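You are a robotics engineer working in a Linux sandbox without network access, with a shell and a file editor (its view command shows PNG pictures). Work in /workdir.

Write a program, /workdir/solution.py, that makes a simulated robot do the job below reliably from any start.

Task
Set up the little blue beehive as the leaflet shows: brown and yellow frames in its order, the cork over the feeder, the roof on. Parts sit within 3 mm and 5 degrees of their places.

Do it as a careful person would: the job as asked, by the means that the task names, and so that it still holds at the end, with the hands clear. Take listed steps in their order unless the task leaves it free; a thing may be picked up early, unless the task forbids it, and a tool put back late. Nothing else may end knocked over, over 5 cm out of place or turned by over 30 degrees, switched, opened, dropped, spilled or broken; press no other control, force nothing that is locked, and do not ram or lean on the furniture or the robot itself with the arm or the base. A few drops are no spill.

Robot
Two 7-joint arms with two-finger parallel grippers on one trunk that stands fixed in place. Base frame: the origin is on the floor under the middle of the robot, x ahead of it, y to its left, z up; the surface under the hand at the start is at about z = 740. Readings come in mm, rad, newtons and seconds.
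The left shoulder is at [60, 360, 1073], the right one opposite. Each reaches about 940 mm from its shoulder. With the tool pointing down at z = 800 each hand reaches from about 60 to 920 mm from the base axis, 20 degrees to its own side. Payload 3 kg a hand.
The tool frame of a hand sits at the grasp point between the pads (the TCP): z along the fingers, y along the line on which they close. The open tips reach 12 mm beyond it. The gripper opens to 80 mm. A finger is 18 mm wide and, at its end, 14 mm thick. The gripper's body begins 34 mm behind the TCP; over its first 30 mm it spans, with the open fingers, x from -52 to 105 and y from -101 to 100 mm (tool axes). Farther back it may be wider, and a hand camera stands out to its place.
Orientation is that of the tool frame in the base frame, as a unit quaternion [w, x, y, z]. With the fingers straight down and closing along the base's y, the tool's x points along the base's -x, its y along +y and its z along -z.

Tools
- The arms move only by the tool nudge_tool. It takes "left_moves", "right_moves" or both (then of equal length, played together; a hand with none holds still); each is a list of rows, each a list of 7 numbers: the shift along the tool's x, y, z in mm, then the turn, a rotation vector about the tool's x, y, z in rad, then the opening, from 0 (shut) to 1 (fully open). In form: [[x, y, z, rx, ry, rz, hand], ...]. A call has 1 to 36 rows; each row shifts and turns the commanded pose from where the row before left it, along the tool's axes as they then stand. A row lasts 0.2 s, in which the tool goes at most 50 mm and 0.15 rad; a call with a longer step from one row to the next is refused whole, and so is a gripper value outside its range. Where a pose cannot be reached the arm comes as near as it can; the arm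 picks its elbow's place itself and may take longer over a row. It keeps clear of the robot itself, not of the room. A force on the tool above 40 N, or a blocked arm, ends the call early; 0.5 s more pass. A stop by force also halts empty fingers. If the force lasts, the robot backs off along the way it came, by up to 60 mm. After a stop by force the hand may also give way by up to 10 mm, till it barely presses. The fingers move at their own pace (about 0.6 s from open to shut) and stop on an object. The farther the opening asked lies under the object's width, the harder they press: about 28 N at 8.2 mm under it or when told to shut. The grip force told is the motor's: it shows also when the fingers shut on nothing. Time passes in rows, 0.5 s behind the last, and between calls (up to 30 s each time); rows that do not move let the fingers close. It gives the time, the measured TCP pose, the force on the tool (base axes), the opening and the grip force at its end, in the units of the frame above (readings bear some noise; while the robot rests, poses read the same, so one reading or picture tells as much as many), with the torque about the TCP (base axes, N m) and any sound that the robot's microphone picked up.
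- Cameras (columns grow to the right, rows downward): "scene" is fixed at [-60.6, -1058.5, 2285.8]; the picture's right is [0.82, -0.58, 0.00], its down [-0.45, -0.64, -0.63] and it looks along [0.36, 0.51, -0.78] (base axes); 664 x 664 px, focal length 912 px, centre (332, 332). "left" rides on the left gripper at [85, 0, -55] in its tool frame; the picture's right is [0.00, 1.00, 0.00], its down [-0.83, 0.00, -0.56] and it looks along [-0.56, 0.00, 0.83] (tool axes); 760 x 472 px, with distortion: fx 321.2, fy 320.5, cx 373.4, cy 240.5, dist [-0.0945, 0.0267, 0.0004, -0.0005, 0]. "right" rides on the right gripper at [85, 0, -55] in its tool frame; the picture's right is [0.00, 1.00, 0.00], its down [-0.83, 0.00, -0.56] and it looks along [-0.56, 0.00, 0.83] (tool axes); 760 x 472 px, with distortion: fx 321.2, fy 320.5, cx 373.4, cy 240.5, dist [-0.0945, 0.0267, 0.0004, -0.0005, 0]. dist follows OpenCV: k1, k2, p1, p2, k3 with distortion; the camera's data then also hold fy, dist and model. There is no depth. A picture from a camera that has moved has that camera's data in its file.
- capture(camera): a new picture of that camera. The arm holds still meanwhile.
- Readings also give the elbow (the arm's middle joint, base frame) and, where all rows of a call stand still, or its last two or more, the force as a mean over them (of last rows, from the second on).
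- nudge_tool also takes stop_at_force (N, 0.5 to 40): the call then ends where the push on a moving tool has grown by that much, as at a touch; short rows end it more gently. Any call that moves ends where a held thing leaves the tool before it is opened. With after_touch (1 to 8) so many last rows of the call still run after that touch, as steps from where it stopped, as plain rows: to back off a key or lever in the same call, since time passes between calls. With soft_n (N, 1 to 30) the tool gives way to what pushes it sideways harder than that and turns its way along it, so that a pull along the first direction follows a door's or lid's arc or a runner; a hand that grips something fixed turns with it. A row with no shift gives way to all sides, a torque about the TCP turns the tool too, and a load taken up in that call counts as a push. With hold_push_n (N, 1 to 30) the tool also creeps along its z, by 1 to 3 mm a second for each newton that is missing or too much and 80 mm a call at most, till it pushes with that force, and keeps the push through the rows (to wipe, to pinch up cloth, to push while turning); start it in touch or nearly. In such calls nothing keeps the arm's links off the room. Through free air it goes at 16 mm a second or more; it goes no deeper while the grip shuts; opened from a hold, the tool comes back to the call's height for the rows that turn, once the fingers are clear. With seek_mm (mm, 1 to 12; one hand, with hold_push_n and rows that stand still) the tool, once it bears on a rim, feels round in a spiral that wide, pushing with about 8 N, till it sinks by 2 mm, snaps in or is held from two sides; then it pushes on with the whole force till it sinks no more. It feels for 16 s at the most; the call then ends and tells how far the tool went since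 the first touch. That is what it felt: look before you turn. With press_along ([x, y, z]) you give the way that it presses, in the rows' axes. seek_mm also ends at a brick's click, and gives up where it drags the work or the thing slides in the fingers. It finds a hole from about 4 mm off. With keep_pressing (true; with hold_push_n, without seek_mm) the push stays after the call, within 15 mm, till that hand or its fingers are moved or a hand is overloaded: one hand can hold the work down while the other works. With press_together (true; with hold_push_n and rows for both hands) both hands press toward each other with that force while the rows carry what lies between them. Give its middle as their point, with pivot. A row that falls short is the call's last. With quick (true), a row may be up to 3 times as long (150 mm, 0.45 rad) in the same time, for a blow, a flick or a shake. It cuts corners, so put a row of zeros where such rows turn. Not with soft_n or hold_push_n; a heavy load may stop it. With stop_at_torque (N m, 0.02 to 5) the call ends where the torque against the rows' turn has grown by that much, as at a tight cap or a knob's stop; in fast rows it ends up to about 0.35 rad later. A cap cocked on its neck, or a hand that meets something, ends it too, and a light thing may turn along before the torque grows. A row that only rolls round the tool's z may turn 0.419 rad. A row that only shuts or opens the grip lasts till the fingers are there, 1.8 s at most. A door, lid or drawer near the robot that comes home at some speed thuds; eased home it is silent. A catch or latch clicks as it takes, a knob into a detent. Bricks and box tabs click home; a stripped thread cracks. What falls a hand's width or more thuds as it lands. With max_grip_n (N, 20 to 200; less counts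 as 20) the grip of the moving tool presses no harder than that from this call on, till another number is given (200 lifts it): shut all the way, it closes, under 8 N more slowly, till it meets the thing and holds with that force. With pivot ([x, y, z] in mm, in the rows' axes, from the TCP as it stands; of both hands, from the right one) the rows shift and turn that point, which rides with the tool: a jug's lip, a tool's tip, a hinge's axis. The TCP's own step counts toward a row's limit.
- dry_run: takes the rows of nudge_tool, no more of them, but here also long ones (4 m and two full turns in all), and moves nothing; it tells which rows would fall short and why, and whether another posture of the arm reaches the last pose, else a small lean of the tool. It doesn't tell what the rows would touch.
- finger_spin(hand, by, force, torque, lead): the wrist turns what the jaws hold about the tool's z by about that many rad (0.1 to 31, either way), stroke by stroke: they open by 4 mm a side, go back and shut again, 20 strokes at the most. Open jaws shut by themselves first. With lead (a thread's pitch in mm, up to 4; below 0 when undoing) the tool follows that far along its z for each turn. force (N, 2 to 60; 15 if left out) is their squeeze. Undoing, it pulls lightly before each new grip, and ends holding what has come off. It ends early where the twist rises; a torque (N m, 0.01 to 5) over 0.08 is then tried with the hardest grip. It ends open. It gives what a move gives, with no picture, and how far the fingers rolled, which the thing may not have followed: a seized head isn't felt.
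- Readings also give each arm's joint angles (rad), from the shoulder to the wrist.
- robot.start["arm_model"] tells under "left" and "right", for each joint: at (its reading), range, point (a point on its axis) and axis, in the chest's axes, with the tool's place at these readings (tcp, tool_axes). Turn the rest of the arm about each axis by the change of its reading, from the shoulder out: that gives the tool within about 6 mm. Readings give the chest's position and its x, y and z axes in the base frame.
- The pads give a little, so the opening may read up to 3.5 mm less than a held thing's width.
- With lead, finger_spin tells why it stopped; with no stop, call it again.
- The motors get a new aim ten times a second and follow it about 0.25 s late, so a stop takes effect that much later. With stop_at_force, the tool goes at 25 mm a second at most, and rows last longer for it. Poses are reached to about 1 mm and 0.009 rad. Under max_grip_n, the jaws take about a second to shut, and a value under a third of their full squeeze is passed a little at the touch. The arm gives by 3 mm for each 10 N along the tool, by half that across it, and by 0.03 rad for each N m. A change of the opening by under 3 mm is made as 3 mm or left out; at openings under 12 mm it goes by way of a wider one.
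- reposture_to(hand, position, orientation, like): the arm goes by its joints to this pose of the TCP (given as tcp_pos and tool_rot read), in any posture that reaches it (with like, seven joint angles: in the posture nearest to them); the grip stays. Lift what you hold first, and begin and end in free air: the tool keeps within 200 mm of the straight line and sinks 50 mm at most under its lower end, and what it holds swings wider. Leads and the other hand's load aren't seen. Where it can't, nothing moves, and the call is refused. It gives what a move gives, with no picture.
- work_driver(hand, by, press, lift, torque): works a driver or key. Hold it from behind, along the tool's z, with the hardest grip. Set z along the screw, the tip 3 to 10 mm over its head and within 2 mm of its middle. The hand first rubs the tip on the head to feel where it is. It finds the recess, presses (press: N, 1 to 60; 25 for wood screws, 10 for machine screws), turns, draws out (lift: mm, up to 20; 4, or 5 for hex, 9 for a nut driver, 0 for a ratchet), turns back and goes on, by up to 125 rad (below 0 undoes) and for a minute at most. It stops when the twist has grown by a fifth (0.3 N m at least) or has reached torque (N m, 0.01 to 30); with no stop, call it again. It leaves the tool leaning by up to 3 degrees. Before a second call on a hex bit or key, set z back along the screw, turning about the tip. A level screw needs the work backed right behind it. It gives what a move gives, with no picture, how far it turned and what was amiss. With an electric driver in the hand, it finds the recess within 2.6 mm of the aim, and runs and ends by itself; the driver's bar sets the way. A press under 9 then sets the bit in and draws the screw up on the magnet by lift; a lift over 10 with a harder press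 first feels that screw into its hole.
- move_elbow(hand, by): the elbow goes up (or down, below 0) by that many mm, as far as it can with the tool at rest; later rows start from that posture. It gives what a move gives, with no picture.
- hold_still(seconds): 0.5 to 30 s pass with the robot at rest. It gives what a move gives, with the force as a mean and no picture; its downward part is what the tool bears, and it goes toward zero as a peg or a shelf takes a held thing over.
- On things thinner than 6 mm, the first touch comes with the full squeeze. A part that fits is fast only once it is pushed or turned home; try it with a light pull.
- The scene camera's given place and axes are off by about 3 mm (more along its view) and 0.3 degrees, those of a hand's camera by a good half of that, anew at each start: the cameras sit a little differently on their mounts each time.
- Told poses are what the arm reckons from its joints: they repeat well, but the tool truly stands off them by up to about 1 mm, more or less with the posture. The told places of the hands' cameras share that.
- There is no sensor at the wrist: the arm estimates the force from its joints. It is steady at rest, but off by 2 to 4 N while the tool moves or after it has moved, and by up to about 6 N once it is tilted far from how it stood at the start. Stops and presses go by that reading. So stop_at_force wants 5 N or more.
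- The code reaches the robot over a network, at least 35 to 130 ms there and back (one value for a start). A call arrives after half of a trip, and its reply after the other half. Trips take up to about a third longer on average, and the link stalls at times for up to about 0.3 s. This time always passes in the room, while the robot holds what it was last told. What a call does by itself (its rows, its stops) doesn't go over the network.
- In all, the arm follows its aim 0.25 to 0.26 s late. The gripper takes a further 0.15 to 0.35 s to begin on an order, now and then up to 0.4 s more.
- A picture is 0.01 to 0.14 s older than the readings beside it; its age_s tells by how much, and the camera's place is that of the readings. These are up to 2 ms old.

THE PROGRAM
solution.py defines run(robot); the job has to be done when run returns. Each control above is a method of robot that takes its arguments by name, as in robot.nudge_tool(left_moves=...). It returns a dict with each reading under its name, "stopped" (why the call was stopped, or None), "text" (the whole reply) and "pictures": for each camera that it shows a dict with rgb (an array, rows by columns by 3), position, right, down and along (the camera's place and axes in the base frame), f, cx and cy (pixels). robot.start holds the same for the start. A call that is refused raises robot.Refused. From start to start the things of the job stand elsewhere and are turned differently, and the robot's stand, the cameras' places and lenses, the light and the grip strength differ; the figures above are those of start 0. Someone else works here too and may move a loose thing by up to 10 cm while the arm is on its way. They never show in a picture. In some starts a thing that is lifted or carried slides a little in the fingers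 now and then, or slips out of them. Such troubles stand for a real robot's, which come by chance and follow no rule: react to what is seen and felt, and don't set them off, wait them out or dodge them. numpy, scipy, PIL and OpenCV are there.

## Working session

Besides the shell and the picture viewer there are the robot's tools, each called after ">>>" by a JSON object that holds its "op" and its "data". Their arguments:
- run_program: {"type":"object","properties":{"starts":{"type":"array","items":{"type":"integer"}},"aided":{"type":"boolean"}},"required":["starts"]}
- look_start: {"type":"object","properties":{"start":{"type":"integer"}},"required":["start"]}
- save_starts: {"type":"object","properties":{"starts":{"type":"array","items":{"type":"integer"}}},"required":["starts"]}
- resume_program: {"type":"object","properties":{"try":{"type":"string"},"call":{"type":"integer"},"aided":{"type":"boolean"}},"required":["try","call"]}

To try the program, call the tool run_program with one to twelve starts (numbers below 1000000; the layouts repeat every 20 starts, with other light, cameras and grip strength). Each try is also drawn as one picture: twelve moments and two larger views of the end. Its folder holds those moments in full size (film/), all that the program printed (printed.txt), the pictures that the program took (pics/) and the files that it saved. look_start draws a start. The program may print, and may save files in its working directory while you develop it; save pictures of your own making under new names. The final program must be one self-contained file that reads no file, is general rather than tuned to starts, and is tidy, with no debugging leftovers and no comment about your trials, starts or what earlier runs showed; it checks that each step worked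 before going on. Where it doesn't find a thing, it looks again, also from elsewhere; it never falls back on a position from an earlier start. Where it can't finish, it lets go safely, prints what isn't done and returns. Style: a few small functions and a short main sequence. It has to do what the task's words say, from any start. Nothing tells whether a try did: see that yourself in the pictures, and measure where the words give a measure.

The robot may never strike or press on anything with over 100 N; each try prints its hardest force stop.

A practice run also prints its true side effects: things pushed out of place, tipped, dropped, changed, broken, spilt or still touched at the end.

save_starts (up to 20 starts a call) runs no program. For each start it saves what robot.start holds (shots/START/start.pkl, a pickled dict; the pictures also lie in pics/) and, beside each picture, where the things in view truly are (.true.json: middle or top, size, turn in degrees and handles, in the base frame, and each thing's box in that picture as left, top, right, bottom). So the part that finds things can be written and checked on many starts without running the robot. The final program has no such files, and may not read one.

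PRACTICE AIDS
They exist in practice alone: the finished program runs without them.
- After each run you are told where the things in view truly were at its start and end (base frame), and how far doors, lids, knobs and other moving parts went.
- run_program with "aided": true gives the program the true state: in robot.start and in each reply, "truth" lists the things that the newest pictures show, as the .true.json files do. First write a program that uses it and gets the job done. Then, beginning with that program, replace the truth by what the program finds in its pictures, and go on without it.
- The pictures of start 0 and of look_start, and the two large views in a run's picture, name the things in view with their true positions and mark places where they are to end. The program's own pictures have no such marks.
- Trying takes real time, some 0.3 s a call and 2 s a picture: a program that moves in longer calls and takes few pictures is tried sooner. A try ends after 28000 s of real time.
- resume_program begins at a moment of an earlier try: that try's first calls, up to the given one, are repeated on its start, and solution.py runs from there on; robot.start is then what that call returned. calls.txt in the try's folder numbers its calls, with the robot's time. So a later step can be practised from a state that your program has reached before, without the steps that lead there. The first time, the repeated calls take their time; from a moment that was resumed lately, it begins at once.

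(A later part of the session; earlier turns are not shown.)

View /tmp/t.jpg

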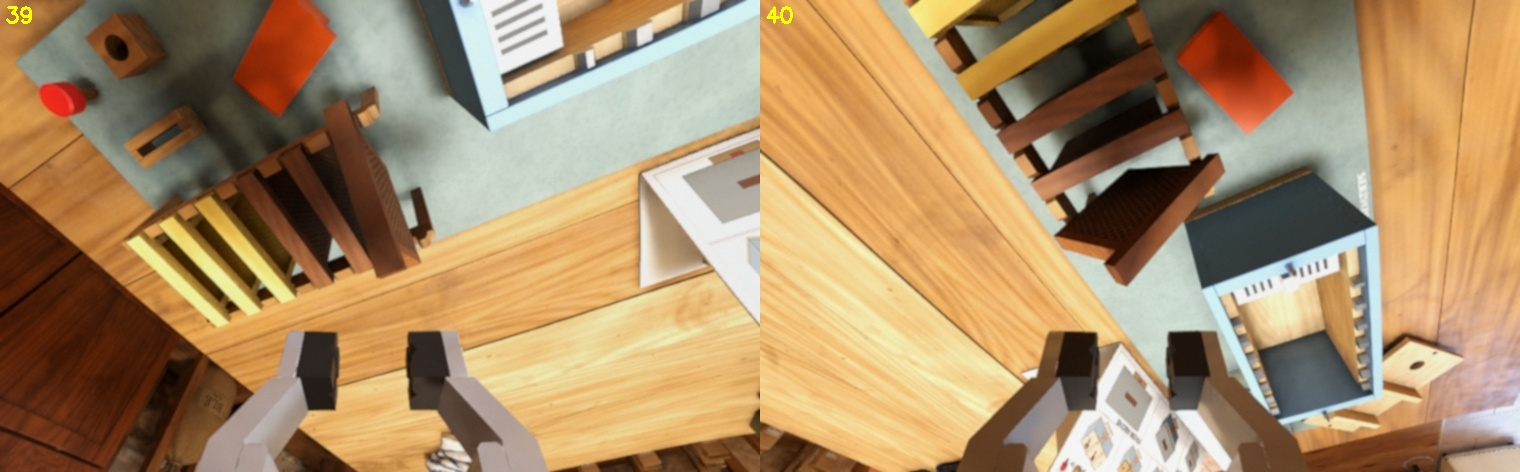

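```bash
cd /workdir && cat dev/build.sh && wc -l src/* && cat src/a_geometry.py src/b_models.py
```

```text
cd /workdir; if [ "$1" = final ]; then cat src/*.py > solution.py; else cat src/*.py dev/debug.py $1 > solution.py; fi; python3 -c "import ast;ast.parse(open('solution.py').read())"; wc -l solution.py
  159 src/a_geometry.py
  133 src/b_models.py
  298 src/c_vision.py
  121 src/d_arm.py
  115 src/e_plan.py
  305 src/f_job.py
 1131 total
"""Sets up the little blue mating hive as its leaflet shows.

Every part is a small solid model. It is found by fitting the model's edges to the pictures of the
hand cameras, taken with a grasp that is free both where it lies and where it goes, measured again
in the fingers, set down by feel and checked in its place. Lengths are in mm, angles in degrees,
and a pose is a 4 x 4 matrix.
"""
from collections import namedtuple
from contextlib import suppress
from functools import cached_property
from itertools import islice, product

import cv2
import numpy as np
from scipy.spatial import ConvexHull
from scipy.spatial.transform import Rotation

X, Y, Z = np.eye(3)
HERE = np.eye(4)
TABLE, MAT = 740, 752


# ---------------------------------------------------------------- poses

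def unit(v):
    return np.asarray(v, float) / np.linalg.norm(v, axis=-1, keepdims=True)


def pose(rotation=np.eye(3), position=(0, 0, 0)):
    result = np.eye(4)
    result[:3, :3], result[:3, 3] = rotation, position
    return result


def shift(x=0.0, y=0.0, z=0.0):
    return pose(position=(x, y, z))


def turn(axis, degrees):
    return pose(Rotation.from_rotvec(unit(axis) * degrees, degrees=True).as_matrix())


def twist(steps):
    """The poses that shift by steps[..., :3] and turn by the rotation vectors steps[..., 3:]."""
    steps = np.asarray(steps, float)
    result = np.tile(np.eye(4), steps.shape[:-1] + (1, 1))
    turns = Rotation.from_rotvec(steps[..., 3:].reshape(-1, 3), degrees=True).as_matrix()
    result[..., :3, :3] = turns.reshape(steps.shape[:-1] + (3, 3))
    result[..., :3, 3] = steps[..., :3]
    return result


def untwist(a):
    return np.r_[a[:3, 3], Rotation.from_matrix(a[:3, :3]).as_rotvec(degrees=True)]


def inv(a):
    return np.linalg.inv(a)


def apply(a, points):
    return points @ np.swapaxes(a[..., :3, :3], -1, -2) + a[..., None, :3, 3]


def about(frame, motions):
    """Motions given along the axes of a frame, as motions in the room."""
    return frame @ motions @ inv(frame)


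def gap(a, b):
    """The distance and the angle between two poses."""
    step = untwist(inv(a) @ b)
    return np.linalg.norm(step[:3]), np.linalg.norm(step[3:])


def angle(a, b):
    return np.degrees(np.arccos(np.clip(unit(a) @ unit(b), -1, 1)))


def swing(a, b):
    """The shortest turn that takes direction a to direction b."""
    return pose(Rotation.align_vectors([b], [a])[0].as_matrix())


# ---------------------------------------------------------------- solids

def box(xs, ys, zs):
    """The corners of a box; a single number stands for a range from minus it to plus it."""
    return np.array(list(product(*[(-r, r) if np.isscalar(r) else r for r in (xs, ys, zs)])), float)


def rod(*rings, y=0.0):
    """The corners of an upright round solid through rings of (radius, height)."""
    angles = np.arange(32) * np.pi / 16
    return np.array([(r * np.cos(a), y + r * np.sin(a), z) for r, z in rings for a in angles])


def hull_edges(hull, spacing):
    """Points along the edges of a convex solid: rows of place, direction and both face normals."""
    rows = []
    for i, k in product(range(len(hull.simplices)), range(3)):
        j = hull.neighbors[i, k]
        first, second = hull.equations[[i, j], :3]
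        if i < j and first @ second < 0.999:
            a, b = hull.points[np.delete(hull.simplices[i], k)]
            count = int(np.linalg.norm(b - a) / spacing + 0.618 * (3 * i + k) % 1)
            rows += [(a + (b - a) * (n + 0.5) / count, unit(b - a), first, second) for n in range(count)]
    return np.reshape(rows, (-1, 4, 3))


class Shape:
    """A body made of convex solids. Marks (holes, slits) only add their top outline to its edges,
    and blanks only add to its bulk. Edges under the height `shaded` are lost in its own shadow."""

    def __init__(self, solids, marks=(), blanks=(), spacing=3.0, shaded=-np.inf):
        self.solids, self.spacing = [*solids, *blanks], spacing
        self.corners = np.vstack(self.solids)
        self.bounds = box(*zip(self.corners.min(0), self.corners.max(0)))
        self.middle = self.bounds.mean(0)
        self.radius = np.linalg.norm(self.corners - self.middle, axis=1).max()
        hulls = [ConvexHull(s) for s in self.solids]
        self.planes = [np.unique(h.equations.round(5), axis=0) for h in hulls]
        self.wire = np.vstack([np.vstack([h.points, h.points.mean(0), hull_edges(h, spacing)[:, 0]]) for h in hulls])
        edges = np.vstack([hull_edges(h, spacing) for h in hulls[:len(solids)]])
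        filled = sum(self.distance(edges[:, 0] + 0.2 * (a * edges[:, 2] + b * edges[:, 3])) < 0
                     for a, b in product((-1, 1), repeat=2))
        outlines = [hull_edges(ConvexHull(m), spacing) for m in marks]
        edges = edges[(filled % 2 == 1) & (edges[:, 0, 2] > shaded)]
        self.edges = np.vstack([edges, *[e[e[:, 2:, 2].max(1) > 0.99] for e in outlines]])

    def distance(self, points):
        """How far points lie outside the body (below 0: inside)."""
        return np.min([(points @ p[:, :3].T + p[:, 3]).max(-1) for p in self.planes], axis=0)

    def nearest(self, points, limit):
        """The least distance of any point from the body, if that is under limit."""
        close = points[(abs(points - self.middle) < self.bounds[-1] - self.middle + limit).all(1)]
        return self.distance(close).min(initial=limit)

    def hides(self, points, eye):
        """Which points the body hides from an eye."""
        hidden = np.zeros(len(points), bool)
        for p in self.planes:
            near, far = points @ p[:, :3].T + p[:, 3] + 0.15, p[:, :3] @ eye + p[:, 3] + 0.15
            cut = near / (near - far + 1e-9)
            enter = np.where(near > 0, np.where(far > 0, 2, cut), 0).max(1)
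            leave = np.where((near <= 0) & (far > 0), cut, 1).min(1)
            hidden |= enter < leave
        return hidden


def clearance(bodies, others, limit=8.0):
    """The least distance, up to limit, from some (shape, pose) pairs to others and to the table."""
    least = min(limit, *[apply(place, shape.corners)[:, 2].min() - TABLE for shape, place in bodies])
    for (a, first), (b, second) in product(bodies, others):
        between = inv(second) @ first
        if np.linalg.norm(apply(between, a.middle) - b.middle) < a.radius + b.radius + limit:
            least = min(least, b.nearest(apply(between, a.wire), limit), a.nearest(apply(inv(between), b.wire), limit))
    return least


# ---------------------------------------------------------------- the kit
# The hive's axes: origin under the middle of its body, entrance toward -x, feeder toward -y.

def pair(solid, axis):
    """A solid and its mirror image across an axis."""
    return [solid, solid * (1 - 2 * axis)]


HIVE = Shape(
    [box(69, 133, (0, 16)), *pair(box((59, 69), 133, (16, 119)), X), *pair(box(59, (119, 133), (16, 119)), Y),
     *pair(box((50, 59), 119, (16, 106)), X), box(50, (-71, -66), (16, 49)), box((-105, -69), 60, (0, 10)),
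     *pair(box((-79, -76.5), (20, 34), (10, 55)), Y)],
    blanks=[*pair(rod((3, 119), (3, 130), (1.5, 133), y=126), Y), *pair(box((50, 59), (-74, 119), (106, 112)), X),
            *pair(box((-76.5, -69), (27, 34), (10, 55)), Y)], spacing=4, shaded=1)
BOARD = Shape(
    [box(175, 470, (-12, 0)), box((-146, -112), (-373, -339), (0, 34)),
     *[box((x, x + 10), (-420, -350), (0, 20)) for x in (-74, -56)], *[box((-64, -56), (y, y + 8), (0, 20)) for y in (-420, -358)],
     *[box((x, x + 9), (-435, -195), (76, 88)) for x in (-9, 100)],
     *[box((x, x + 9), (y, y + 10), (0, 76)) for x in (-9, 100) for y in (-435, -205)]], spacing=8)
FEEDER = Shape([*pair(box(48, (19, 22), (0, 73.5)), Y), *pair(box((45, 48), 19, (0, 73.5)), X), box(45, 19, (0, 44))])
LID = Shape([box(48, 22, (5, 8)), box(6, 8.5, (8, 25.5))], blanks=[box(44, 18, (0, 5))],
            marks=[m for x in (15, 22, 29, 36) for m in pair(box((x - 1.5, x + 1.5), 14.5, (7, 8)), X)])
FRAME = Shape([box(58, 8, (82, 91)), *pair(box((39, 46), 6, (0, 82)), X), box(39, 6, (0, 6))],
              blanks=[box(39, 2, (6, 82))])
GATE = Shape([box(2.6, 25, (0, 92)), box((-19.5, -2.6), 12.7, (67, 91))])
CROWN = Shape([box(69, 133, (0, 8)), box(60, (-36, -22), (8, 29)), box(60, (62, 76), (8, 29))], shaded=1,
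              marks=[rod((r, 0), (r, 8), y=y) for r, y in ((3.8, -126), (3.8, 126), (12.2, -90), (8.7, 22))])
CORK = Shape([rod((17, 8), (17, 23), (15.5, 24)), rod((11, 0), (11, 8))], spacing=2)
PLUG = Shape([rod((13, 30), (13, 45), (11.5, 46)), rod((7.5, 22), (7.5, 30)), rod((3, 0), (5, 6), (5, 22))], spacing=2)
ROOF = Shape([box(80, 144, (0, 43.5)), box(10, 49.5, (43.5, 62))], shaded=1)

FINGER = Shape([box(9, (0, 14), (-6, 12)), np.vstack([box(9.5, (0, 15), (-6, -5)), box(10.5, (8, 27), (-42, -34))])])
PALM = Shape([np.vstack([box(17, 97, (-36, -35)), box(21, 103, (-60, -48)), box(31, 101, (-100, -88))]),
              rod((47, -100), (55, -260)), box((-53, -25), 16, (-98, -53))], spacing=6)
CAMERA = Shape([box((68, 106), 16, (-82, -42)), box((20, 70), 8, (-105, -62))], spacing=6)

# Ranges of hue, saturation and value.
ANY = (0, 360), (0, 1), (0, 1)
GREEN = (65, 150), (0.25, 1), (0.06, 1)
PALE = (0, 360), (0, 0.35), (0.3, 1)
BROWN = (-10, 33), (0.15, 1), (0.04, 1)
YELLOW = (30, 70), (0.25, 1), (0.15, 1)
ORANGE = (2, 24), (0.4, 1), (0.35, 1)
WOOD = (22, 65), (0.1, 0.75), (0.2, 1)
RED = (-20, 10), (0.25, 1), (0.15, 1)

RACK_SLOTS = np.array([shift(50, -215 - 40 * k, 5.5) for k in range(6)])
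BROWN_SLOTS, YELLOW_SLOTS = (69, 7, -24), (100, 38, -55)

Grip = namedtuple("Grip", "pose width cost")


def hand_bodies(tool, opening):
    """The fingers, the palm and the camera as (shape, pose) pairs."""
    return [*[(FINGER, tool @ turn(Z, side) @ shift(y=opening / 2)) for side in (0, 180)], (PALM, tool), (CAMERA, tool)]


def pinches(points, across, width, leans, depth=9, toward=-Z, cost=0.0):
    """Grips that close along an axis, with the finger tips depth beyond any of some points."""
    for point, lean, side in product(points, leans, (1, -1)):
        along = turn(across, lean)[:3, :3] @ toward
        axes = np.c_[np.cross(side * across, along), side * across, along]
        yield Grip(pose(axes, point + (depth - 12) * along), width, cost + min(abs(lean), 30) / 50)


class Thing:
    """Something on the table, and where it was last seen. It looks the same after each of its
    turns, and may be found upright or in one of its other rests."""

    def __init__(self, name, shape, colour, turns=1, rests=()):
        self.name, self.shape, self.colour, self.rests = name, shape, colour, np.array([HERE, *rests])
        self.turns = [turn(Z, 360 * k / turns) for k in range(turns)]
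        self.round = turns > 2
        self.play = np.repeat([4, np.degrees(4 / shape.radius)], 3)
        self.place, self.base, self.fitted = None, None, False

    @property
    def middle(self):
        return apply(self.place, self.shape.middle)[0]

    def goes(self, base, seat, stops, *grips):
        """Makes this a part with a seat on a base. On its way down it is aimed anew at each stop."""
        self.base, self.seat, self.stops = base, shift(*seat), [shift(*stop) for stop in stops]
        body = [(self.shape, shift(z=2 * TABLE))]
        self.grips = [grip for kind in grips for grip in kind
                      if clearance(hand_bodies(body[0][1] @ grip.pose, grip.width + 9), body) > 0.5]
        return self


def unpack(hive):
    """The parts in the leaflet's order."""
    slight, wide, round_about = range(-20, 21, 10), range(-35, 36, 7), range(0, 360, 15)
    on_edge, on_end, upside_down = turn(X, 90), turn(Y, 90), turn(Y, 180)
    feeder = Thing("feeder", FEEDER, GREEN, 2, [on_edge, on_end, upside_down]).goes(
        hive, (0, -95, 16), [(0, 0, 120), (0, 0, 40)],
        pinches([(x, 20.5, 71) for x in (-30, 30)], Y, 3, wide),
        pinches([(x, 20.5, 74) for x in (-32, 0, 32)], Y, 3, wide, depth=8, cost=1),
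        pinches([(38, 0, 10), (38, 0, 30), (0, 0, 10)], Y, 44, range(45, 271, 15), depth=5, cost=3),
        pinches([(0, 10, 36.7)], Z, 73.5, range(-45, 46, 15), depth=5, toward=-Y, cost=3))
    lid = Thing("feeder lid", LID, PALE, 2, [turn(Y, 158), turn(X, 128)]).goes(
        feeder, (0, 0, 70), [(0, 0, 50), (0, 0, 10)],
        pinches([(0, 0, 21)], X, 12, slight), pinches([(0, 0, 21)], Y, 17, slight, cost=0.5),
        pinches([(25, 0, 6.5), (0, 0, 6.5)], Y, 44, range(90, 271, 15), depth=4, cost=3))
    frames = [Thing(name, FRAME, colour, 2, [on_edge]).goes(
        hive, (0, y, 25.3), [(0, 0, 110), (0, 0, 18)],
        *[pinches([(57.5, 0, 86.5)], Z, 9, range(-30, 31, 15), depth=4, toward=s * Y, cost=3) for s in (1, -1)],
        *[pinches([(x, 0, 91)], Y, 16, [lean], depth=depth - abs(lean) / 7, cost=x / 20 + (7 - depth) / 4)
          for x, depth, lean in product((0, 15, 30), (7, 5), wide)])
        for name, colour, slots in (("brown frame", BROWN, BROWN_SLOTS), ("yellow frame", YELLOW, YELLOW_SLOTS))
        for y in slots]
    lying = [turn(Y, -78), turn(Y, -55), on_end, turn(Y, -90) @ turn(Z, 65), turn(Y, -90) @ turn(Z, -65)]
    gate = Thing("entrance gate", GATE, ORANGE, 1, lying).goes(
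        hive, (-73, 0, 10), [(-10, 0, 62), (0, 0, 52)],
        pinches([(x, 0, 82) for x in (-14, -17)], Y, 25, [0]), pinches([(-15, 0, 80)], Y, 25, range(-135, 0, 15), depth=7),
        pinches([(0, 0, z) for z in (25, 40, 55, 70)], Y, 50, round_about, depth=4),
        pinches([(0, 0, z) for z in (12, 35)], Y, 50, [-90], depth=1.2, cost=3),
        *[pinches([(0, 0, z) for z in (55, 70, 84)], turn(Z, roll)[:3, 1], 50, range(60, 136, 15), depth=6, cost=5)
          for roll in (-12, 12)],
        *[pinches([(0, 22 * s, z) for z in (20, 40)], X, 6, range(-45, 46, 15), toward=-s * Y) for s in (1, -1)])
    crown = Thing("crown board", CROWN, WOOD).goes(
        hive, (0, 0, 119), [(0, 0, 40), (0, 0, 19)],
        pinches([(0, -29, 22)], Y, 14, slight), pinches([(0, 69, 22)], Y, 14, slight, cost=6))
    cork = Thing("cork", CORK, WOOD, 12, [on_end, upside_down]).goes(
        crown, (0, -90, 0), [(0, 0, 35), (0, 0, 13)], pinches([(0, 0, 20)], Y, 34, slight),
        pinches([(0, 0, 10)], Y, 34, range(75, 286, 15), depth=4))
    plug = Thing("queen cell plug", PLUG, RED, 12, [turn(Y, 82), upside_down]).goes(
        crown, (0, 22, -22), [(0, 0, 40), (0, 0, 13)], pinches([(0, 0, 42)], Y, 26, slight),
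        pinches([(0, 0, 19)], Y, 15, range(75, 286, 15), depth=5))
    roof = Thing("roof", ROOF, PALE, 2).goes(
        crown, (0, 0, -6), [(0, 0, 60), (0, 0, 42)], pinches([(0, 0, 56)], X, 20, slight))
    return [feeder, lid, *frames, gate, crown, cork, plug, roof]
```

```bash
cd /workdir && cat src/c_vision.py
```

```text
# ---------------------------------------------------------------- seeing

def sample(image, pixels):
    """The values of an image at any array of pixels; 0 beyond its border."""
    flat = pixels.reshape(-1, 2).astype(np.float32)
    grid = np.resize(flat, (len(flat) // 1024 + 1, 1024, 2))
    values = cv2.remap(image, grid, None, cv2.INTER_LINEAR)
    return values.reshape(-1, *image.shape[2:])[:len(flat)].reshape(pixels.shape[:-1] + image.shape[2:])


def clarity(gx, gy, nx, ny):
    """How clearly, from 0 to 1, colour slopes (gx, gy) show an edge with the normal (nx, ny)."""
    across, along = (np.sqrt(np.einsum("...c,...c", g, g)) for g in (gx * nx + gy * ny, gx * ny - gy * nx))
    strength = np.maximum(across - 1.5 * along, 0)
    return strength / (strength + 0.04)


class View:
    """One picture of a hand camera. Bodies are the (shape, pose) pairs that rode with the hand."""

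    def __init__(self, picture, mount=HERE, bodies=()):
        axes = Rotation.from_matrix(np.c_[picture["right"], picture["down"], picture["along"]])
        self.told = pose(axes.as_matrix(), picture["position"])
        self.camera = self.told @ mount
        self.focus = np.array([picture["f"], picture.get("fy", picture["f"])])
        self.centre = np.array([picture["cx"], picture["cy"]])
        self.size = np.array(picture["rgb"].shape[1::-1])
        self.lens = picture.get("dist", np.zeros(5))
        self.bodies = list(bodies)
        self.rgb = cv2.GaussianBlur(np.float32(picture["rgb"]), (0, 0), 0.8)
        self.hsv = cv2.cvtColor(self.rgb / 255, cv2.COLOR_RGB2HSV)
        self.slopes = [cv2.Sobel(np.log(self.rgb + 40), -1, dx, 1 - dx, scale=1 / 8) for dx in (1, 0)]

    def project(self, points):
        local = (points - self.camera[:3, 3]) @ self.camera[:3, :3]
        flat = np.clip(local[..., :2] / np.maximum(local[..., 2:], 1), -2, 2)
        x, y = flat[..., 0], flat[..., 1]
        k1, k2, p1, p2, k3 = self.lens
        r = x * x + y * y
        gain = 1 + r * (k1 + r * (k2 + r * k3)) + 2 * p1 * y + 2 * p2 * x
        return np.stack([x * gain + p2 * r, y * gain + p1 * r], -1) * self.focus + self.centre

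    def covers(self, pixels):
        return ((pixels > 4) & (pixels < self.size - 5)).all(-1)

    def outline(self, points, directions):
        """The pixels of edge points and the picture's normals to their edges."""
        pixels = self.project(points)
        return pixels, unit((self.project(points + 0.5 * directions) - pixels)[..., ::-1] * (1, -1) + 1e-9)

    def facing(self, edges, places):
        """What share of each edge's length is turned to the camera, for one pose or an array of them."""
        points, directions, first, second = edges.transpose(1, 0, 2)
        sight = unit((inv(places) @ self.camera)[..., None, :3, 3] - points)
        a, b = (first * sight).sum(-1) > 0, (second * sight).sum(-1) > 0
        return np.where((first * second).sum(-1) < 0.6, a | b, a != b) * np.sqrt(1.001 - (directions * sight).sum(-1) ** 2)

    def edges_of(self, shape, place, others=()):
        """The edge points of a shape that show in this view, and their directions, in the shape's axes."""
        points = apply(place, shape.edges[:, 0])
        seen = (self.facing(shape.edges, place) > 0.25) & self.covers(self.project(points))
        for body, at in [(shape, place), *others, *self.bodies]:
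            seen[seen] = ~body.hides(apply(inv(at), points[seen]), (inv(at) @ self.camera)[:3, 3])
        return shape.edges[seen, 0], shape.edges[seen, 1]

    def nearest_edges(self, pixels, normals, reach):
        """For each pixel, the offset along its normal to the likeliest edge, and that edge's clarity."""
        offsets = np.arange(-reach - 0.5, reach + 0.6, 0.5)
        line = pixels[:, None] + offsets[:, None] * normals[:, None]
        lines = line + np.multiply.outer((-1.2, 0, 1.2), normals[:, None, ::-1] * (1, -1))
        profile = clarity(*(sample(s, lines) for s in self.slopes), *normals.T[:, :, None, None]).mean(0)
        before, here, after = profile[:, :-2], profile[:, 1:-1], profile[:, 2:]
        peaks = here * (here >= before) * (here > after)
        best = np.arange(len(pixels)), (peaks * np.exp(-(offsets[1:-1] / reach) ** 2)).argmax(1)
        fine = (after - before)[best] / np.maximum((2 * here - before - after)[best], 1e-6) / 4
        return offsets[1:-1][best[1]] + np.clip(fine, -0.25, 0.25), peaks[best]

    def tinted(self, colour):
        """A weight that is 1 at and beside the pixels of a colour (ranges of hue, saturation and value)."""
        low, high = np.transpose(colour)
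        inside = ((self.hsv[..., 0] - low[0]) % 360 <= high[0] - low[0]) & (
            (self.hsv[..., 1:] >= low[1:]) & (self.hsv[..., 1:] <= high[1:])).all(-1)
        return 0.4 + 0.6 * cv2.dilate(cv2.erode(np.float32(inside), np.ones((3, 3))), np.ones((9, 9)))

    @cached_property
    def edges_by_direction(self):
        normals = np.float32([(np.cos(a), np.sin(a)) for a in np.arange(8) * np.pi / 8])
        return np.dstack([clarity(*self.slopes, nx, ny) for nx, ny in normals])

    def pixels_per_mm(self, points):
        return self.focus[0] / np.median(np.linalg.norm(points - self.camera[:3, 3], axis=-1))

    def bustle(self, thing, points, others):
        """How many edges of a thing's colour, and of no other known thing, lie around each point."""
        edges = self.edges_by_direction.max(-1) * self.tinted(thing.colour) ** 4
        for shape, place in [*others, *self.bodies]:
            for corners in (apply(place, solid) for solid in shape.solids):
                if corners[:, 2].max() > MAT + 4:
                    cv2.fillConvexPoly(edges, cv2.convexHull(np.int32(self.project(corners))), 0)
        blur = 0.4 * thing.shape.radius * self.pixels_per_mm(points)
        around = cv2.GaussianBlur(edges, (0, 0), blur) * cv2.GaussianBlur(self.tinted(thing.colour), (0, 0), blur) ** 6
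        return sample(around, self.project(points))

    def rough_judge(self, thing, blur, count):
        """A quick score for arrays of poses, from some edge points that may be off by blur pixels."""
        maps = self.edges_by_direction * self.tinted(thing.colour)[..., None]
        maps = cv2.GaussianBlur(cv2.dilate(maps, np.ones((2 * round(blur / 2) + 1,) * 2)), (0, 0), blur / 2)
        maps -= 0.6 * maps.mean(-1, keepdims=True)
        edges = RANDOM.permutation(thing.shape.edges)[:count]

        def judge(places):
            pixels, normals = self.outline(apply(places, edges[:, 0]), edges[:, 1] @ places[..., :3, :3].mT)
            column, row = np.moveaxis(np.clip(pixels.round().astype(int), 0, self.size - 1), -1, 0)
            direction = np.round(np.arctan2(normals[..., 1], normals[..., 0]) * 8 / np.pi).astype(int) % 8
            return ((maps[row, column, direction] - 0.08) * self.covers(pixels) * self.facing(edges, places)).sum(-1)
        return judge


NUDGES = twist(0.01 * np.eye(6))
RANDOM = np.random.default_rng(0)
GLIMPSE = 60  # an outline shorter than this tells nothing


class Match(namedtuple("Match", "place borne shown")):
    """A pose of a thing, with the length of its outline that should show and that the views bear out."""

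    evidence = property(lambda self: self.borne - 0.25 * self.shown)
    quality = property(lambda self: self.borne / (self.shown + 15))


def best_of(matches):
    return max(matches, key=lambda match: match.evidence)


def edge_equations(view, place, edges, motions, reach):
    """Weighted linear equations for how much of each small motion brings edge points onto the picture's edges."""
    points = apply(place, edges[0])
    pixels, normals = view.outline(points, edges[1] @ place[:3, :3].T)
    offsets, strengths = view.nearest_edges(pixels, normals, reach)
    rates = ((view.project(apply(motions, points)) - pixels) * normals).sum(-1).T / 0.01
    return np.c_[rates, offsets] * (strengths / np.sqrt(1 + (offsets / (0.25 * reach)) ** 2))[:, None]


def solve(equations):
    rows = np.vstack(equations)
    return np.linalg.lstsq(rows[:, :-1], rows[:, -1], rcond=None)[0]


def fit(shape, start, views, others, spread, frame):
    """The pose near start at which a shape's edges lie on those of the views. Spread tells, for the
    three shifts and the three turns along the axes of a frame, how far off start may be."""
    total, place, stiffness = np.zeros(6), start, 1.5 / np.maximum(spread, 0.01)
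    for reach in (6, 4, 2.5, 2):
        seen = [view.edges_of(shape, place, others) for view in views]
        for _ in range(2):
            equations = [edge_equations(view, place, edges, about(frame, NUDGES), reach)
                         for view, edges in zip(views, seen) if len(edges[0])]
            total += solve([*equations, np.c_[np.diag(stiffness), -stiffness * total]])
            place = about(frame, twist(total)) @ start
    return place


def rate(thing, place, views, others):
    """The match of a thing at a pose. Edges of one direction alone count for nothing."""
    totals = np.zeros(2)
    for view in views:
        points, directions = view.edges_of(thing.shape, place, others)
        if len(points):
            points, directions = apply(place, points), directions @ place[:3, :3].T
            lengths = thing.shape.spacing * np.linalg.norm(np.cross(directions, unit(points - view.camera[:3, 3])), axis=1)
            pixels, normals = view.outline(points, directions)
            offsets, strengths = view.nearest_edges(pixels, normals, 2)
            borne = strengths * np.exp(-(offsets / 1.5) ** 2) * sample(view.tinted(thing.colour), pixels)
            totals += [2 * np.sqrt(abs(np.linalg.det(normals.T * lengths * w @ normals))) for w in (borne, 1)]
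    return Match(place, *totals)


def distinct(thing, places, scores, count, apart):
    """The best few poses, leaving out those that put the thing nearly where a better one does."""
    places, kept = places[np.argsort(-scores)[:60 * count]], []
    marks = thing.shape.bounds * (Z if thing.round else 1)
    while len(places) and len(kept) < count:
        kept.append(places[0])
        places = places[np.linalg.norm(apply(places, marks) - apply(places[0], marks), axis=-1).max(1) > apart]
    return np.array(kept)


def roam(thing, guesses, views, spread, frame):
    """A few poses that roughly explain the views, got by letting the best guesses wander."""
    def judge(blur, count):
        judges = [v.rough_judge(thing, min(blur * v.pixels_per_mm(guesses[:, :3, 3]), 12), count) for v in views]
        return lambda places: sum(j(places) for j in judges)

    score, count = judge(6, 80), 42 if len(guesses) > 2000 else 14
    scores = np.hstack([score(some) for some in np.array_split(guesses, len(guesses) // 1000 + 1)])
    places = distinct(thing, guesses, scores, count, 8)
    for blur, size in ((4, 1.0), (2, 0.4)):
        score = judge(blur, 140)
        for _ in range(4):
            steps = twist(RANDOM.normal(size=(len(places), 30, 6)) * spread * np.linspace(0, size, 30)[:, None])
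            tries = places[:, None] @ steps if frame is None else about(frame, steps) @ places[:, None]
            places = tries[np.arange(len(places)), score(tries).argmax(1)]
        places = distinct(thing, places, score(places), count * blur // 14 + 1, 4)
    return places


def plausible(thing, place, others):
    """1 for a thing that rests on something; less if it floats or sinks in, and 0 if it is a known thing of its kind."""
    middle = apply(place, thing.shape.middle)
    if any(shape is thing.shape and np.linalg.norm(apply(at, shape.middle) - middle) < 10 for shape, at in others):
        return 0
    return np.exp(-max(0, abs(clearance([(thing.shape, place)], others, 20)) - 3) / 8)


def recognise(thing, guesses, views, others, spread, frame=None, resting=False):
    """The best match of a thing in the views; the first guess is also tried as it is. Spread is
    along the axes of a frame, or the thing's own. A resting thing has to touch something."""
    matches = []
    for start in (guesses[0], *roam(thing, guesses, views, spread, frame)):
        place = fit(thing.shape, start, views, others, spread, start if frame is None else frame)
        match = rate(thing, place, views, others)
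        matches.append(match._replace(borne=match.borne * plausible(thing, place, others)) if resting else match)
    return best_of(matches)


def track(thing, views, others, spread, frame=None):
    """The match of a thing near where it was. It counts as moved only if that suits the views clearly better."""
    def better(old, new):
        return new if new.evidence > max(old.evidence, 0) + 0.06 * old.shown + 3 else old

    axes = thing.place if frame is None else frame
    match = better(*[rate(thing, fit(thing.shape, thing.place, views, others, play, axes), views, others)
                     for play in (spread / 8, spread)])
    if match.quality < 0.4 and match.shown > GLIMPSE:
        match = better(match, recognise(thing, jitter(thing.place, 3 * spread, frame), views, others, spread, frame))
    return match


def jitter(place, spread, frame=None, count=400):
    """Guesses around a pose, beginning with the pose itself."""
    steps = twist(RANDOM.normal(size=(count, 6)) * spread * np.linspace(0, 2, count)[:, None])
    return about(place if frame is None else frame, steps) @ place


def tops(spots, others):
    """The height of whatever is known to stand at each of some spots (x, y)."""
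    heights = np.full(len(spots), float(TABLE))
    for corners in (apply(place, solid) for shape, place in others for solid in shape.solids):
        over = ((spots > corners.min(0)[:2]) & (spots < corners.max(0)[:2])).all(1)
        heights[over] = np.maximum(heights[over], corners[:, 2].max())
    return heights


def scatter(thing, rest, views, others, area, fallen=False):
    """Guesses of a thing at rest between two corners (x, y), most of them where its colour has many
    edges. One that has fallen may lean, or lie on top of others."""
    count = int(np.clip(np.prod(area[1] - area[0]) / 3, 1500, 20000))
    leans = RANDOM.normal(size=(count, 6)) * RANDOM.uniform(0, 25 * fallen, (count, 1)) * (0, 0, 0, 1, 1, 0)
    places = twist(np.outer(RANDOM.uniform(0, 360, count), np.eye(6)[5])) @ twist(leans) @ rest @ shift(*-thing.shape.middle)
    spots = RANDOM.uniform(np.r_[area[0], TABLE], np.r_[area[1], MAT + 2], size=(5 * count, 3))
    if fallen:
        under = spots[::2, :2] + RANDOM.normal(size=spots[::2, :2].shape) * thing.shape.radius / 2
        spots[::2, 2] = tops(under, others) - RANDOM.exponential(thing.shape.radius / 4, len(under))
    spots[:, 2] = np.maximum(spots[:, 2], TABLE) - apply(rest, thing.shape.corners - thing.shape.middle)[:, 2].min()
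    weights = sum(view.bustle(thing, spots, others) for view in views) ** 1.5 + 1e-15
    places[:, :3, 3] += RANDOM.choice(spots, count, p=weights / weights.sum())
    return places


def search(thing, views, others, area, fallen=False):
    """The best match of a thing in an area. Its other rests are tried unless it is plainly upright."""
    matches = []
    for rest in thing.rests:
        guesses = scatter(thing, rest, views, others, np.array(area, float), fallen)
        matches.append(recognise(thing, guesses, views, others, thing.play, resting=True))
        if matches[0].quality > 0.6 and matches[0].shown > 500:
            break
    return best_of(matches)


def around(thing, distance):
    return thing.middle[:2] - distance, thing.middle[:2] + distance


def calibrate(hive, views):
    """How a camera truly sits on its mount, and the hive's pose, from views of it with different wrist turns."""
    start = shift(*hive[:2, 3], MAT) @ turn(Z, untwist(hive)[5])
    total, stiffness = np.zeros(12), 1.5 / np.array([5, 5, 0.2, 0.05, 0.05, 3, 2, 2, 2, 0.4, 0.4, 0.4])
    for reach in (8, 8, 6, 6, 4, 4, 3, 3, 2, 2, 2, 2):
        hive, equations = start @ twist(total[:6]), [np.c_[np.diag(stiffness), -stiffness * total]]
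        for view in views:
            view.camera = view.told @ twist(total[6:])
            motions = np.vstack([about(hive, NUDGES), about(view.camera, inv(NUDGES))])
            equations.append(edge_equations(view, hive, view.edges_of(HIVE, hive), motions, reach))
        total += solve(equations)
    return twist(total[6:]), hive
```

```bash
cd /workdir && cat src/d_arm.py src/e_plan.py
```

```text
# ---------------------------------------------------------------- the arms

DOWN = turn(Y, 180)
LENS = np.array([85.0, 0.0, -55.0])
TRAVEL_HEIGHT, CLEAR_HEIGHT = 1005, 915
REACH = 705


class Trouble(Exception):
    """A step went wrong; the message tells how."""


def raised(tool, height=TRAVEL_HEIGHT):
    return shift(z=max(0, height - tool[2, 3])) @ tool


class Arm:
    def __init__(self, robot, name):
        self.robot, self.name, self.reading = robot, name, robot.start
        self.side = 1 if name == "left" else -1
        chest = np.array(robot.start["chest position"])
        self.shoulder = chest + np.array(robot.start["arm_model"][name]["point"][0]) @ robot.start["chest axes"]
        self.aim, self.opening, self.mount = self.tool, 80.0, HERE
        self.home, self.posture = shift(470, 600 * self.side, 1100) @ DOWN, robot.start[name + "_joint angles"]

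    @property
    def tool(self):
        rotation = Rotation.from_quat(np.roll(self.reading[self.name + "_tool_rot"], -1))
        return pose(rotation.as_matrix(), self.reading[self.name + "_tcp_pos"])

    @property
    def width(self):
        return self.reading[self.name + "_grip_width"]

    def bearing(self, position):
        return np.degrees(np.arctan2(*(position[:2] - self.shoulder[:2])[::-1]))

    def wrist(self, tool):
        """The tool's yaw at which the wrist is in the middle of its range, and how far it is turned from there."""
        middle = self.bearing(tool[:3, 3]) - 45 * self.side
        yaw = untwist(swing(tool[:3, 2], -Z) @ tool @ DOWN)[5]
        return middle, (yaw - middle + 180) % 360 - 180

    def stretch(self, tool):
        """How far the wrist's centre is from the shoulder, here or at the height of travel."""
        offsets = [(inv(t)[:3] @ np.r_[self.shoulder, 1]) for t in (tool, raised(tool))]
        return max(np.hypot(np.hypot(x, y) - 88, z + 207) for x, y, z in offsets)

    def strain(self, tool):
        """How awkward a pose is for the arm; 0 at best."""
        return ((angle(tool[:3, 2], -Z) / 25) ** 2 + (self.wrist(tool)[1] / 100) ** 4
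                + (max(0, self.stretch(tool) - REACH + 40) / 30) ** 2)

    def eased(self, tool, pivot):
        """A pose leaned about a pivot just enough to be in reach."""
        axis = np.cross(pivot - self.shoulder, Z)
        leaned = (about(shift(*pivot), turn(axis, lean)) @ tool for lean in range(0, 40, 2))
        return next((t for t in leaned if self.stretch(t) < REACH), tool)

    def vantage(self, target, height, yaw, slant=28):
        """A tool pose at a height from which the camera sees a target slant degrees off the vertical."""
        back = (height - LENS[2] - target[2]) * np.tan(np.radians(slant)) - LENS[0]
        return self.eased(shift(*target[:2], height) @ turn(Z, self.bearing(target) + yaw) @ shift(-back) @ DOWN, target)

    def rows(self, goals, pace, swivel=7):
        """Rows through the goals, at most pace mm and swivel degrees each, that keep the wrist in its range."""
        path = [self.aim]
        for goal in goals:
            a, b = (np.r_[t[:3, 3], untwist(swing(-Z, t[:3, 2]))[3:5], sum(self.wrist(t))] for t in (path[-1], goal))
            count = int(max(np.linalg.norm((b - a)[:3]) / pace, np.linalg.norm((b - a)[3:]) / swivel)) + 1
            path += [twist([*c[:5], 0]) @ turn(Z, c[5]) @ DOWN for c in np.linspace(a, b, count + 1)[1:]]
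        steps = [untwist(inv(a) @ b) for a, b in zip(path, path[1:])]
        return [[*s[:3].tolist(), *np.radians(s[3:]).tolist(), self.opening / 80] for s in steps]

    def route(self, goal):
        return raised(self.aim), raised(goal), goal

    def reaches(self, goal):
        reply = self.robot.dry_run(**{self.name + "_moves": self.rows(self.route(goal), 150, 40)})
        return "short" not in reply["text"]

    def move(self, *goals, pace=40, touch=None, press=None):
        """Goes through some poses, and tells whether it got there. With touch it stops where it meets
        that force; with press it keeps pushing along the fingers with that force."""
        options = {name: force for name, force in (("stop_at_force", touch), ("hold_push_n", press)) if force}
        rows = self.rows(goals, pace)
        rows += self.rows([self.aim], pace)
        for first in range(0, len(rows), 36):
            self.reading = self.robot.nudge_tool(**{self.name + "_moves": rows[first:first + 36]}, **options)
            if self.reading["stopped"]:
                break
        arrived = not self.reading["stopped"] and gap(self.tool, goals[-1])[0] < 5
        self.aim = goals[-1] if arrived else self.tool
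        return arrived

    def unwind(self):
        """Brings the joints back to an easy posture, high over the table."""
        self.move(raised(self.aim, 1100))
        self.reading = self.robot.reposture_to(
            hand=self.name, position=self.reading[self.name + "_tcp_pos"],
            orientation=self.reading[self.name + "_tool_rot"], like=self.posture)

    def travel(self, goal):
        """Goes up, across and down; slowly and by feel where things may be in the way."""
        clear = raised(goal, CLEAR_HEIGHT)
        if not self.move(*self.route(clear)) and not self.reading["stopped"]:
            self.unwind()
            self.move(*self.route(clear))
        if self.aim is not clear or clear[2, 3] > goal[2, 3] and not self.move(goal, touch=12):
            raise Trouble(f"the {self.name} arm stopped short ({self.reading['stopped'] or 'out of reach'})")
        self.aim = goal

    def grip(self, opening):
        self.opening = min(opening, 80)
        self.reading = self.robot.nudge_tool(**{self.name + "_moves": self.rows([self.aim] * 2, 1)})

    def look(self):
        picture = self.robot.capture(camera=self.name)["pictures"][self.name]
        return View(picture, self.mount, hand_bodies(self.tool, self.width)[:3])


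# ---------------------------------------------------------------- choosing grips

MEETING = shift(520, 0, 1030)
APPROACH = shift(z=-35)

Hold = namedtuple("Hold", "cost arm grip turned tool rise")
Plan = namedtuple("Plan", "cost pick put relay")


def opening_for(grip, margin):
    return np.clip(grip.width + 2 * margin, 13, 80)


def holds(arms, part, place, skew):
    """The ways to hold a part that is at a place, the easiest first. The tool may be skew degrees off the grip."""
    ways = []
    for arm, grip, turned in product(arms, part.grips, part.turns):
        ideal = place @ turned @ grip.pose
        if angle(ideal[:3, 2], -Z) < 55:
            tool = arm.eased(ideal, ideal[:3, 3])
            if gap(tool, ideal)[1] < skew + 1 and arm.stretch(tool) < REACH:
                ways.append(Hold(grip.cost + arm.strain(tool) + gap(tool, ideal)[1], arm, grip, turned, tool, 0))
    return sorted(ways, key=lambda way: way.cost)


def fit_to_pick(hold, others):
    """A hold with the cost of a tight spot added; None if the open hand has no room. The fingers
    may come at a thin plate a little askew, since it lines up between them."""
    opening = opening_for(hold.grip, 4.5)
    for roll in (0, 14, -14) if hold.grip.width < 7 else (0,):
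        tool = hold.tool @ about(shift(z=8), turn(X, roll))
        room = clearance(hand_bodies(tool, opening) + hand_bodies(tool @ APPROACH, opening), others)
        if room > 1:
            return hold._replace(cost=hold.cost + (8 - room) ** 2 / 6 + abs(roll), tool=tool)
    return None


def fit_to_put(hold, others):
    """A hold with the least rise over the seat at which the fingers can open; None if that is too high."""
    rise = 0
    while rise < 14:
        room = clearance(hand_bodies(shift(z=rise) @ hold.tool, opening_for(hold.grip, 2.5)), others, 4)
        if room > 0.9:
            return hold._replace(cost=hold.cost + (rise / 6) ** 2 + (4 - room) / 4, rise=rise)
        rise += max(1, int(1 - room))
    return None


def direct_plans(picks, puts, others):
    """Plans in which one hand carries the part all the way."""
    pairs = [(a, b) for a, b in product(picks, puts) if a.arm is b.arm and a.grip is b.grip]
    for a, b in sorted(pairs, key=lambda both: both[0].cost + both[1].cost)[:200]:
        if (pick := fit_to_pick(a, others)) and (put := fit_to_put(b, others)):
            yield Plan(pick.cost + put.cost, pick, put, None)


def meeting(giver, first, second):
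    """The part's pose for a handover between two grips on it: the hands meet in a V."""
    up, across = -unit(first[:3, 2] + second[:3, 2]), giver.side * unit(second[:3, 2] - first[:3, 2])
    return MEETING @ inv(pose(np.c_[np.cross(across, up), across, up], (first + second)[:3, 3] / 2))


def relay_plans(part, picks, puts, others):
    """Plans in which the part changes hands; their relay is the taking hand's hold."""
    picks = list(islice(filter(None, (fit_to_pick(hold, others) for hold in picks)), 40))
    puts = list(islice(filter(None, (fit_to_put(hold, others) for hold in puts)), 40))
    plans = []
    for pick, put, turned in product(picks, puts, part.turns[::len(part.turns) // 4 + 1]):
        first, second = pick.grip.pose, turned @ put.grip.pose
        if pick.arm is not put.arm and 65 < angle(first[:3, 2], second[:3, 2]) < 140:
            place = meeting(pick.arm, first, second)
            relay = put._replace(turned=turned, tool=place @ second)
            strain = pick.arm.strain(place @ first) + put.arm.strain(relay.tool)
            plans.append(Plan(pick.cost + put.cost + strain / 3 + 12, pick, put, relay))
    for plan in sorted(plans, key=lambda plan: plan.cost):
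        giving, taking = (hand_bodies(t, opening_for(hold.grip, 4.5))
                          for t, hold in ((giving_pose(plan), plan.pick), (plan.relay.tool, plan.put)))
        if clearance(giving, taking) > 4:
            yield plan


def giving_pose(plan):
    return plan.relay.tool @ inv(plan.relay.turned @ plan.relay.grip.pose) @ plan.pick.grip.pose


def plans(arms, part, place, others):
    """Ways to bring a part from a place to its seat: the best direct ones, then those with a handover."""
    picks, puts = holds(arms, part, place, 14), holds(arms, part, part.base.place @ part.seat, 0)
    for some in (direct_plans(picks, puts, others), relay_plans(part, picks, puts, others)):
        yield from sorted(islice(some, 40), key=lambda plan: plan.cost)


def drags(arms, part, others):
    """Ways to slide a flat part, under shut finger tips, to where a hand can get at it: (arm, tool pose, shift)."""
    columns = np.vstack([part.middle, (part.middle + apply(part.place, part.shape.bounds)) / 2])[:, None] + np.outer(range(60, -30, -1), Z)
    spots = [column[inside.argmax()] for column, inside in zip(columns, part.shape.distance(apply(inv(part.place), columns)) < 0)
             if inside.any()]
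    for length, heading in product((50, 90), (180, 150, 210, 120, 240, 90, 270, 0)):
        way = length * turn(Z, heading)[:3, 0]
        if (clearance([(part.shape, shift(*way[:2] * share, 6) @ part.place) for share in (0.5, 1)], others) > 1
                and next(plans(arms, part, shift(*way) @ part.place, others), None)):
            for spot, arm, yaw in product(spots, arms, range(0, 360, 15)):
                tool = shift(*spot + 15 * Z) @ turn(Z, yaw) @ DOWN
                if arm.strain(tool) < 2 and clearance(hand_bodies(tool, 0) + hand_bodies(shift(*way) @ tool, 0), others) > 2:
                    yield arm, tool, way


def clear_spot(part, tool, others):
    """A tool pose, near to and turned like the present one, that stands the part in hand on a clear spot."""
    drop = apply(part.place, part.shape.corners)[:, 2].min() - MAT - 10
    moves = [shift(x - tool[0, 3], y - tool[1, 3], -drop) for x in range(420, 700, 30) for y in range(-420, 421, 30)]
    moves.sort(key=lambda move: np.linalg.norm(move[:2, 3]))
    return max(moves, key=lambda move: clearance([(part.shape, move @ part.place), *hand_bodies(move @ tool, 60)], others)) @ tool
```

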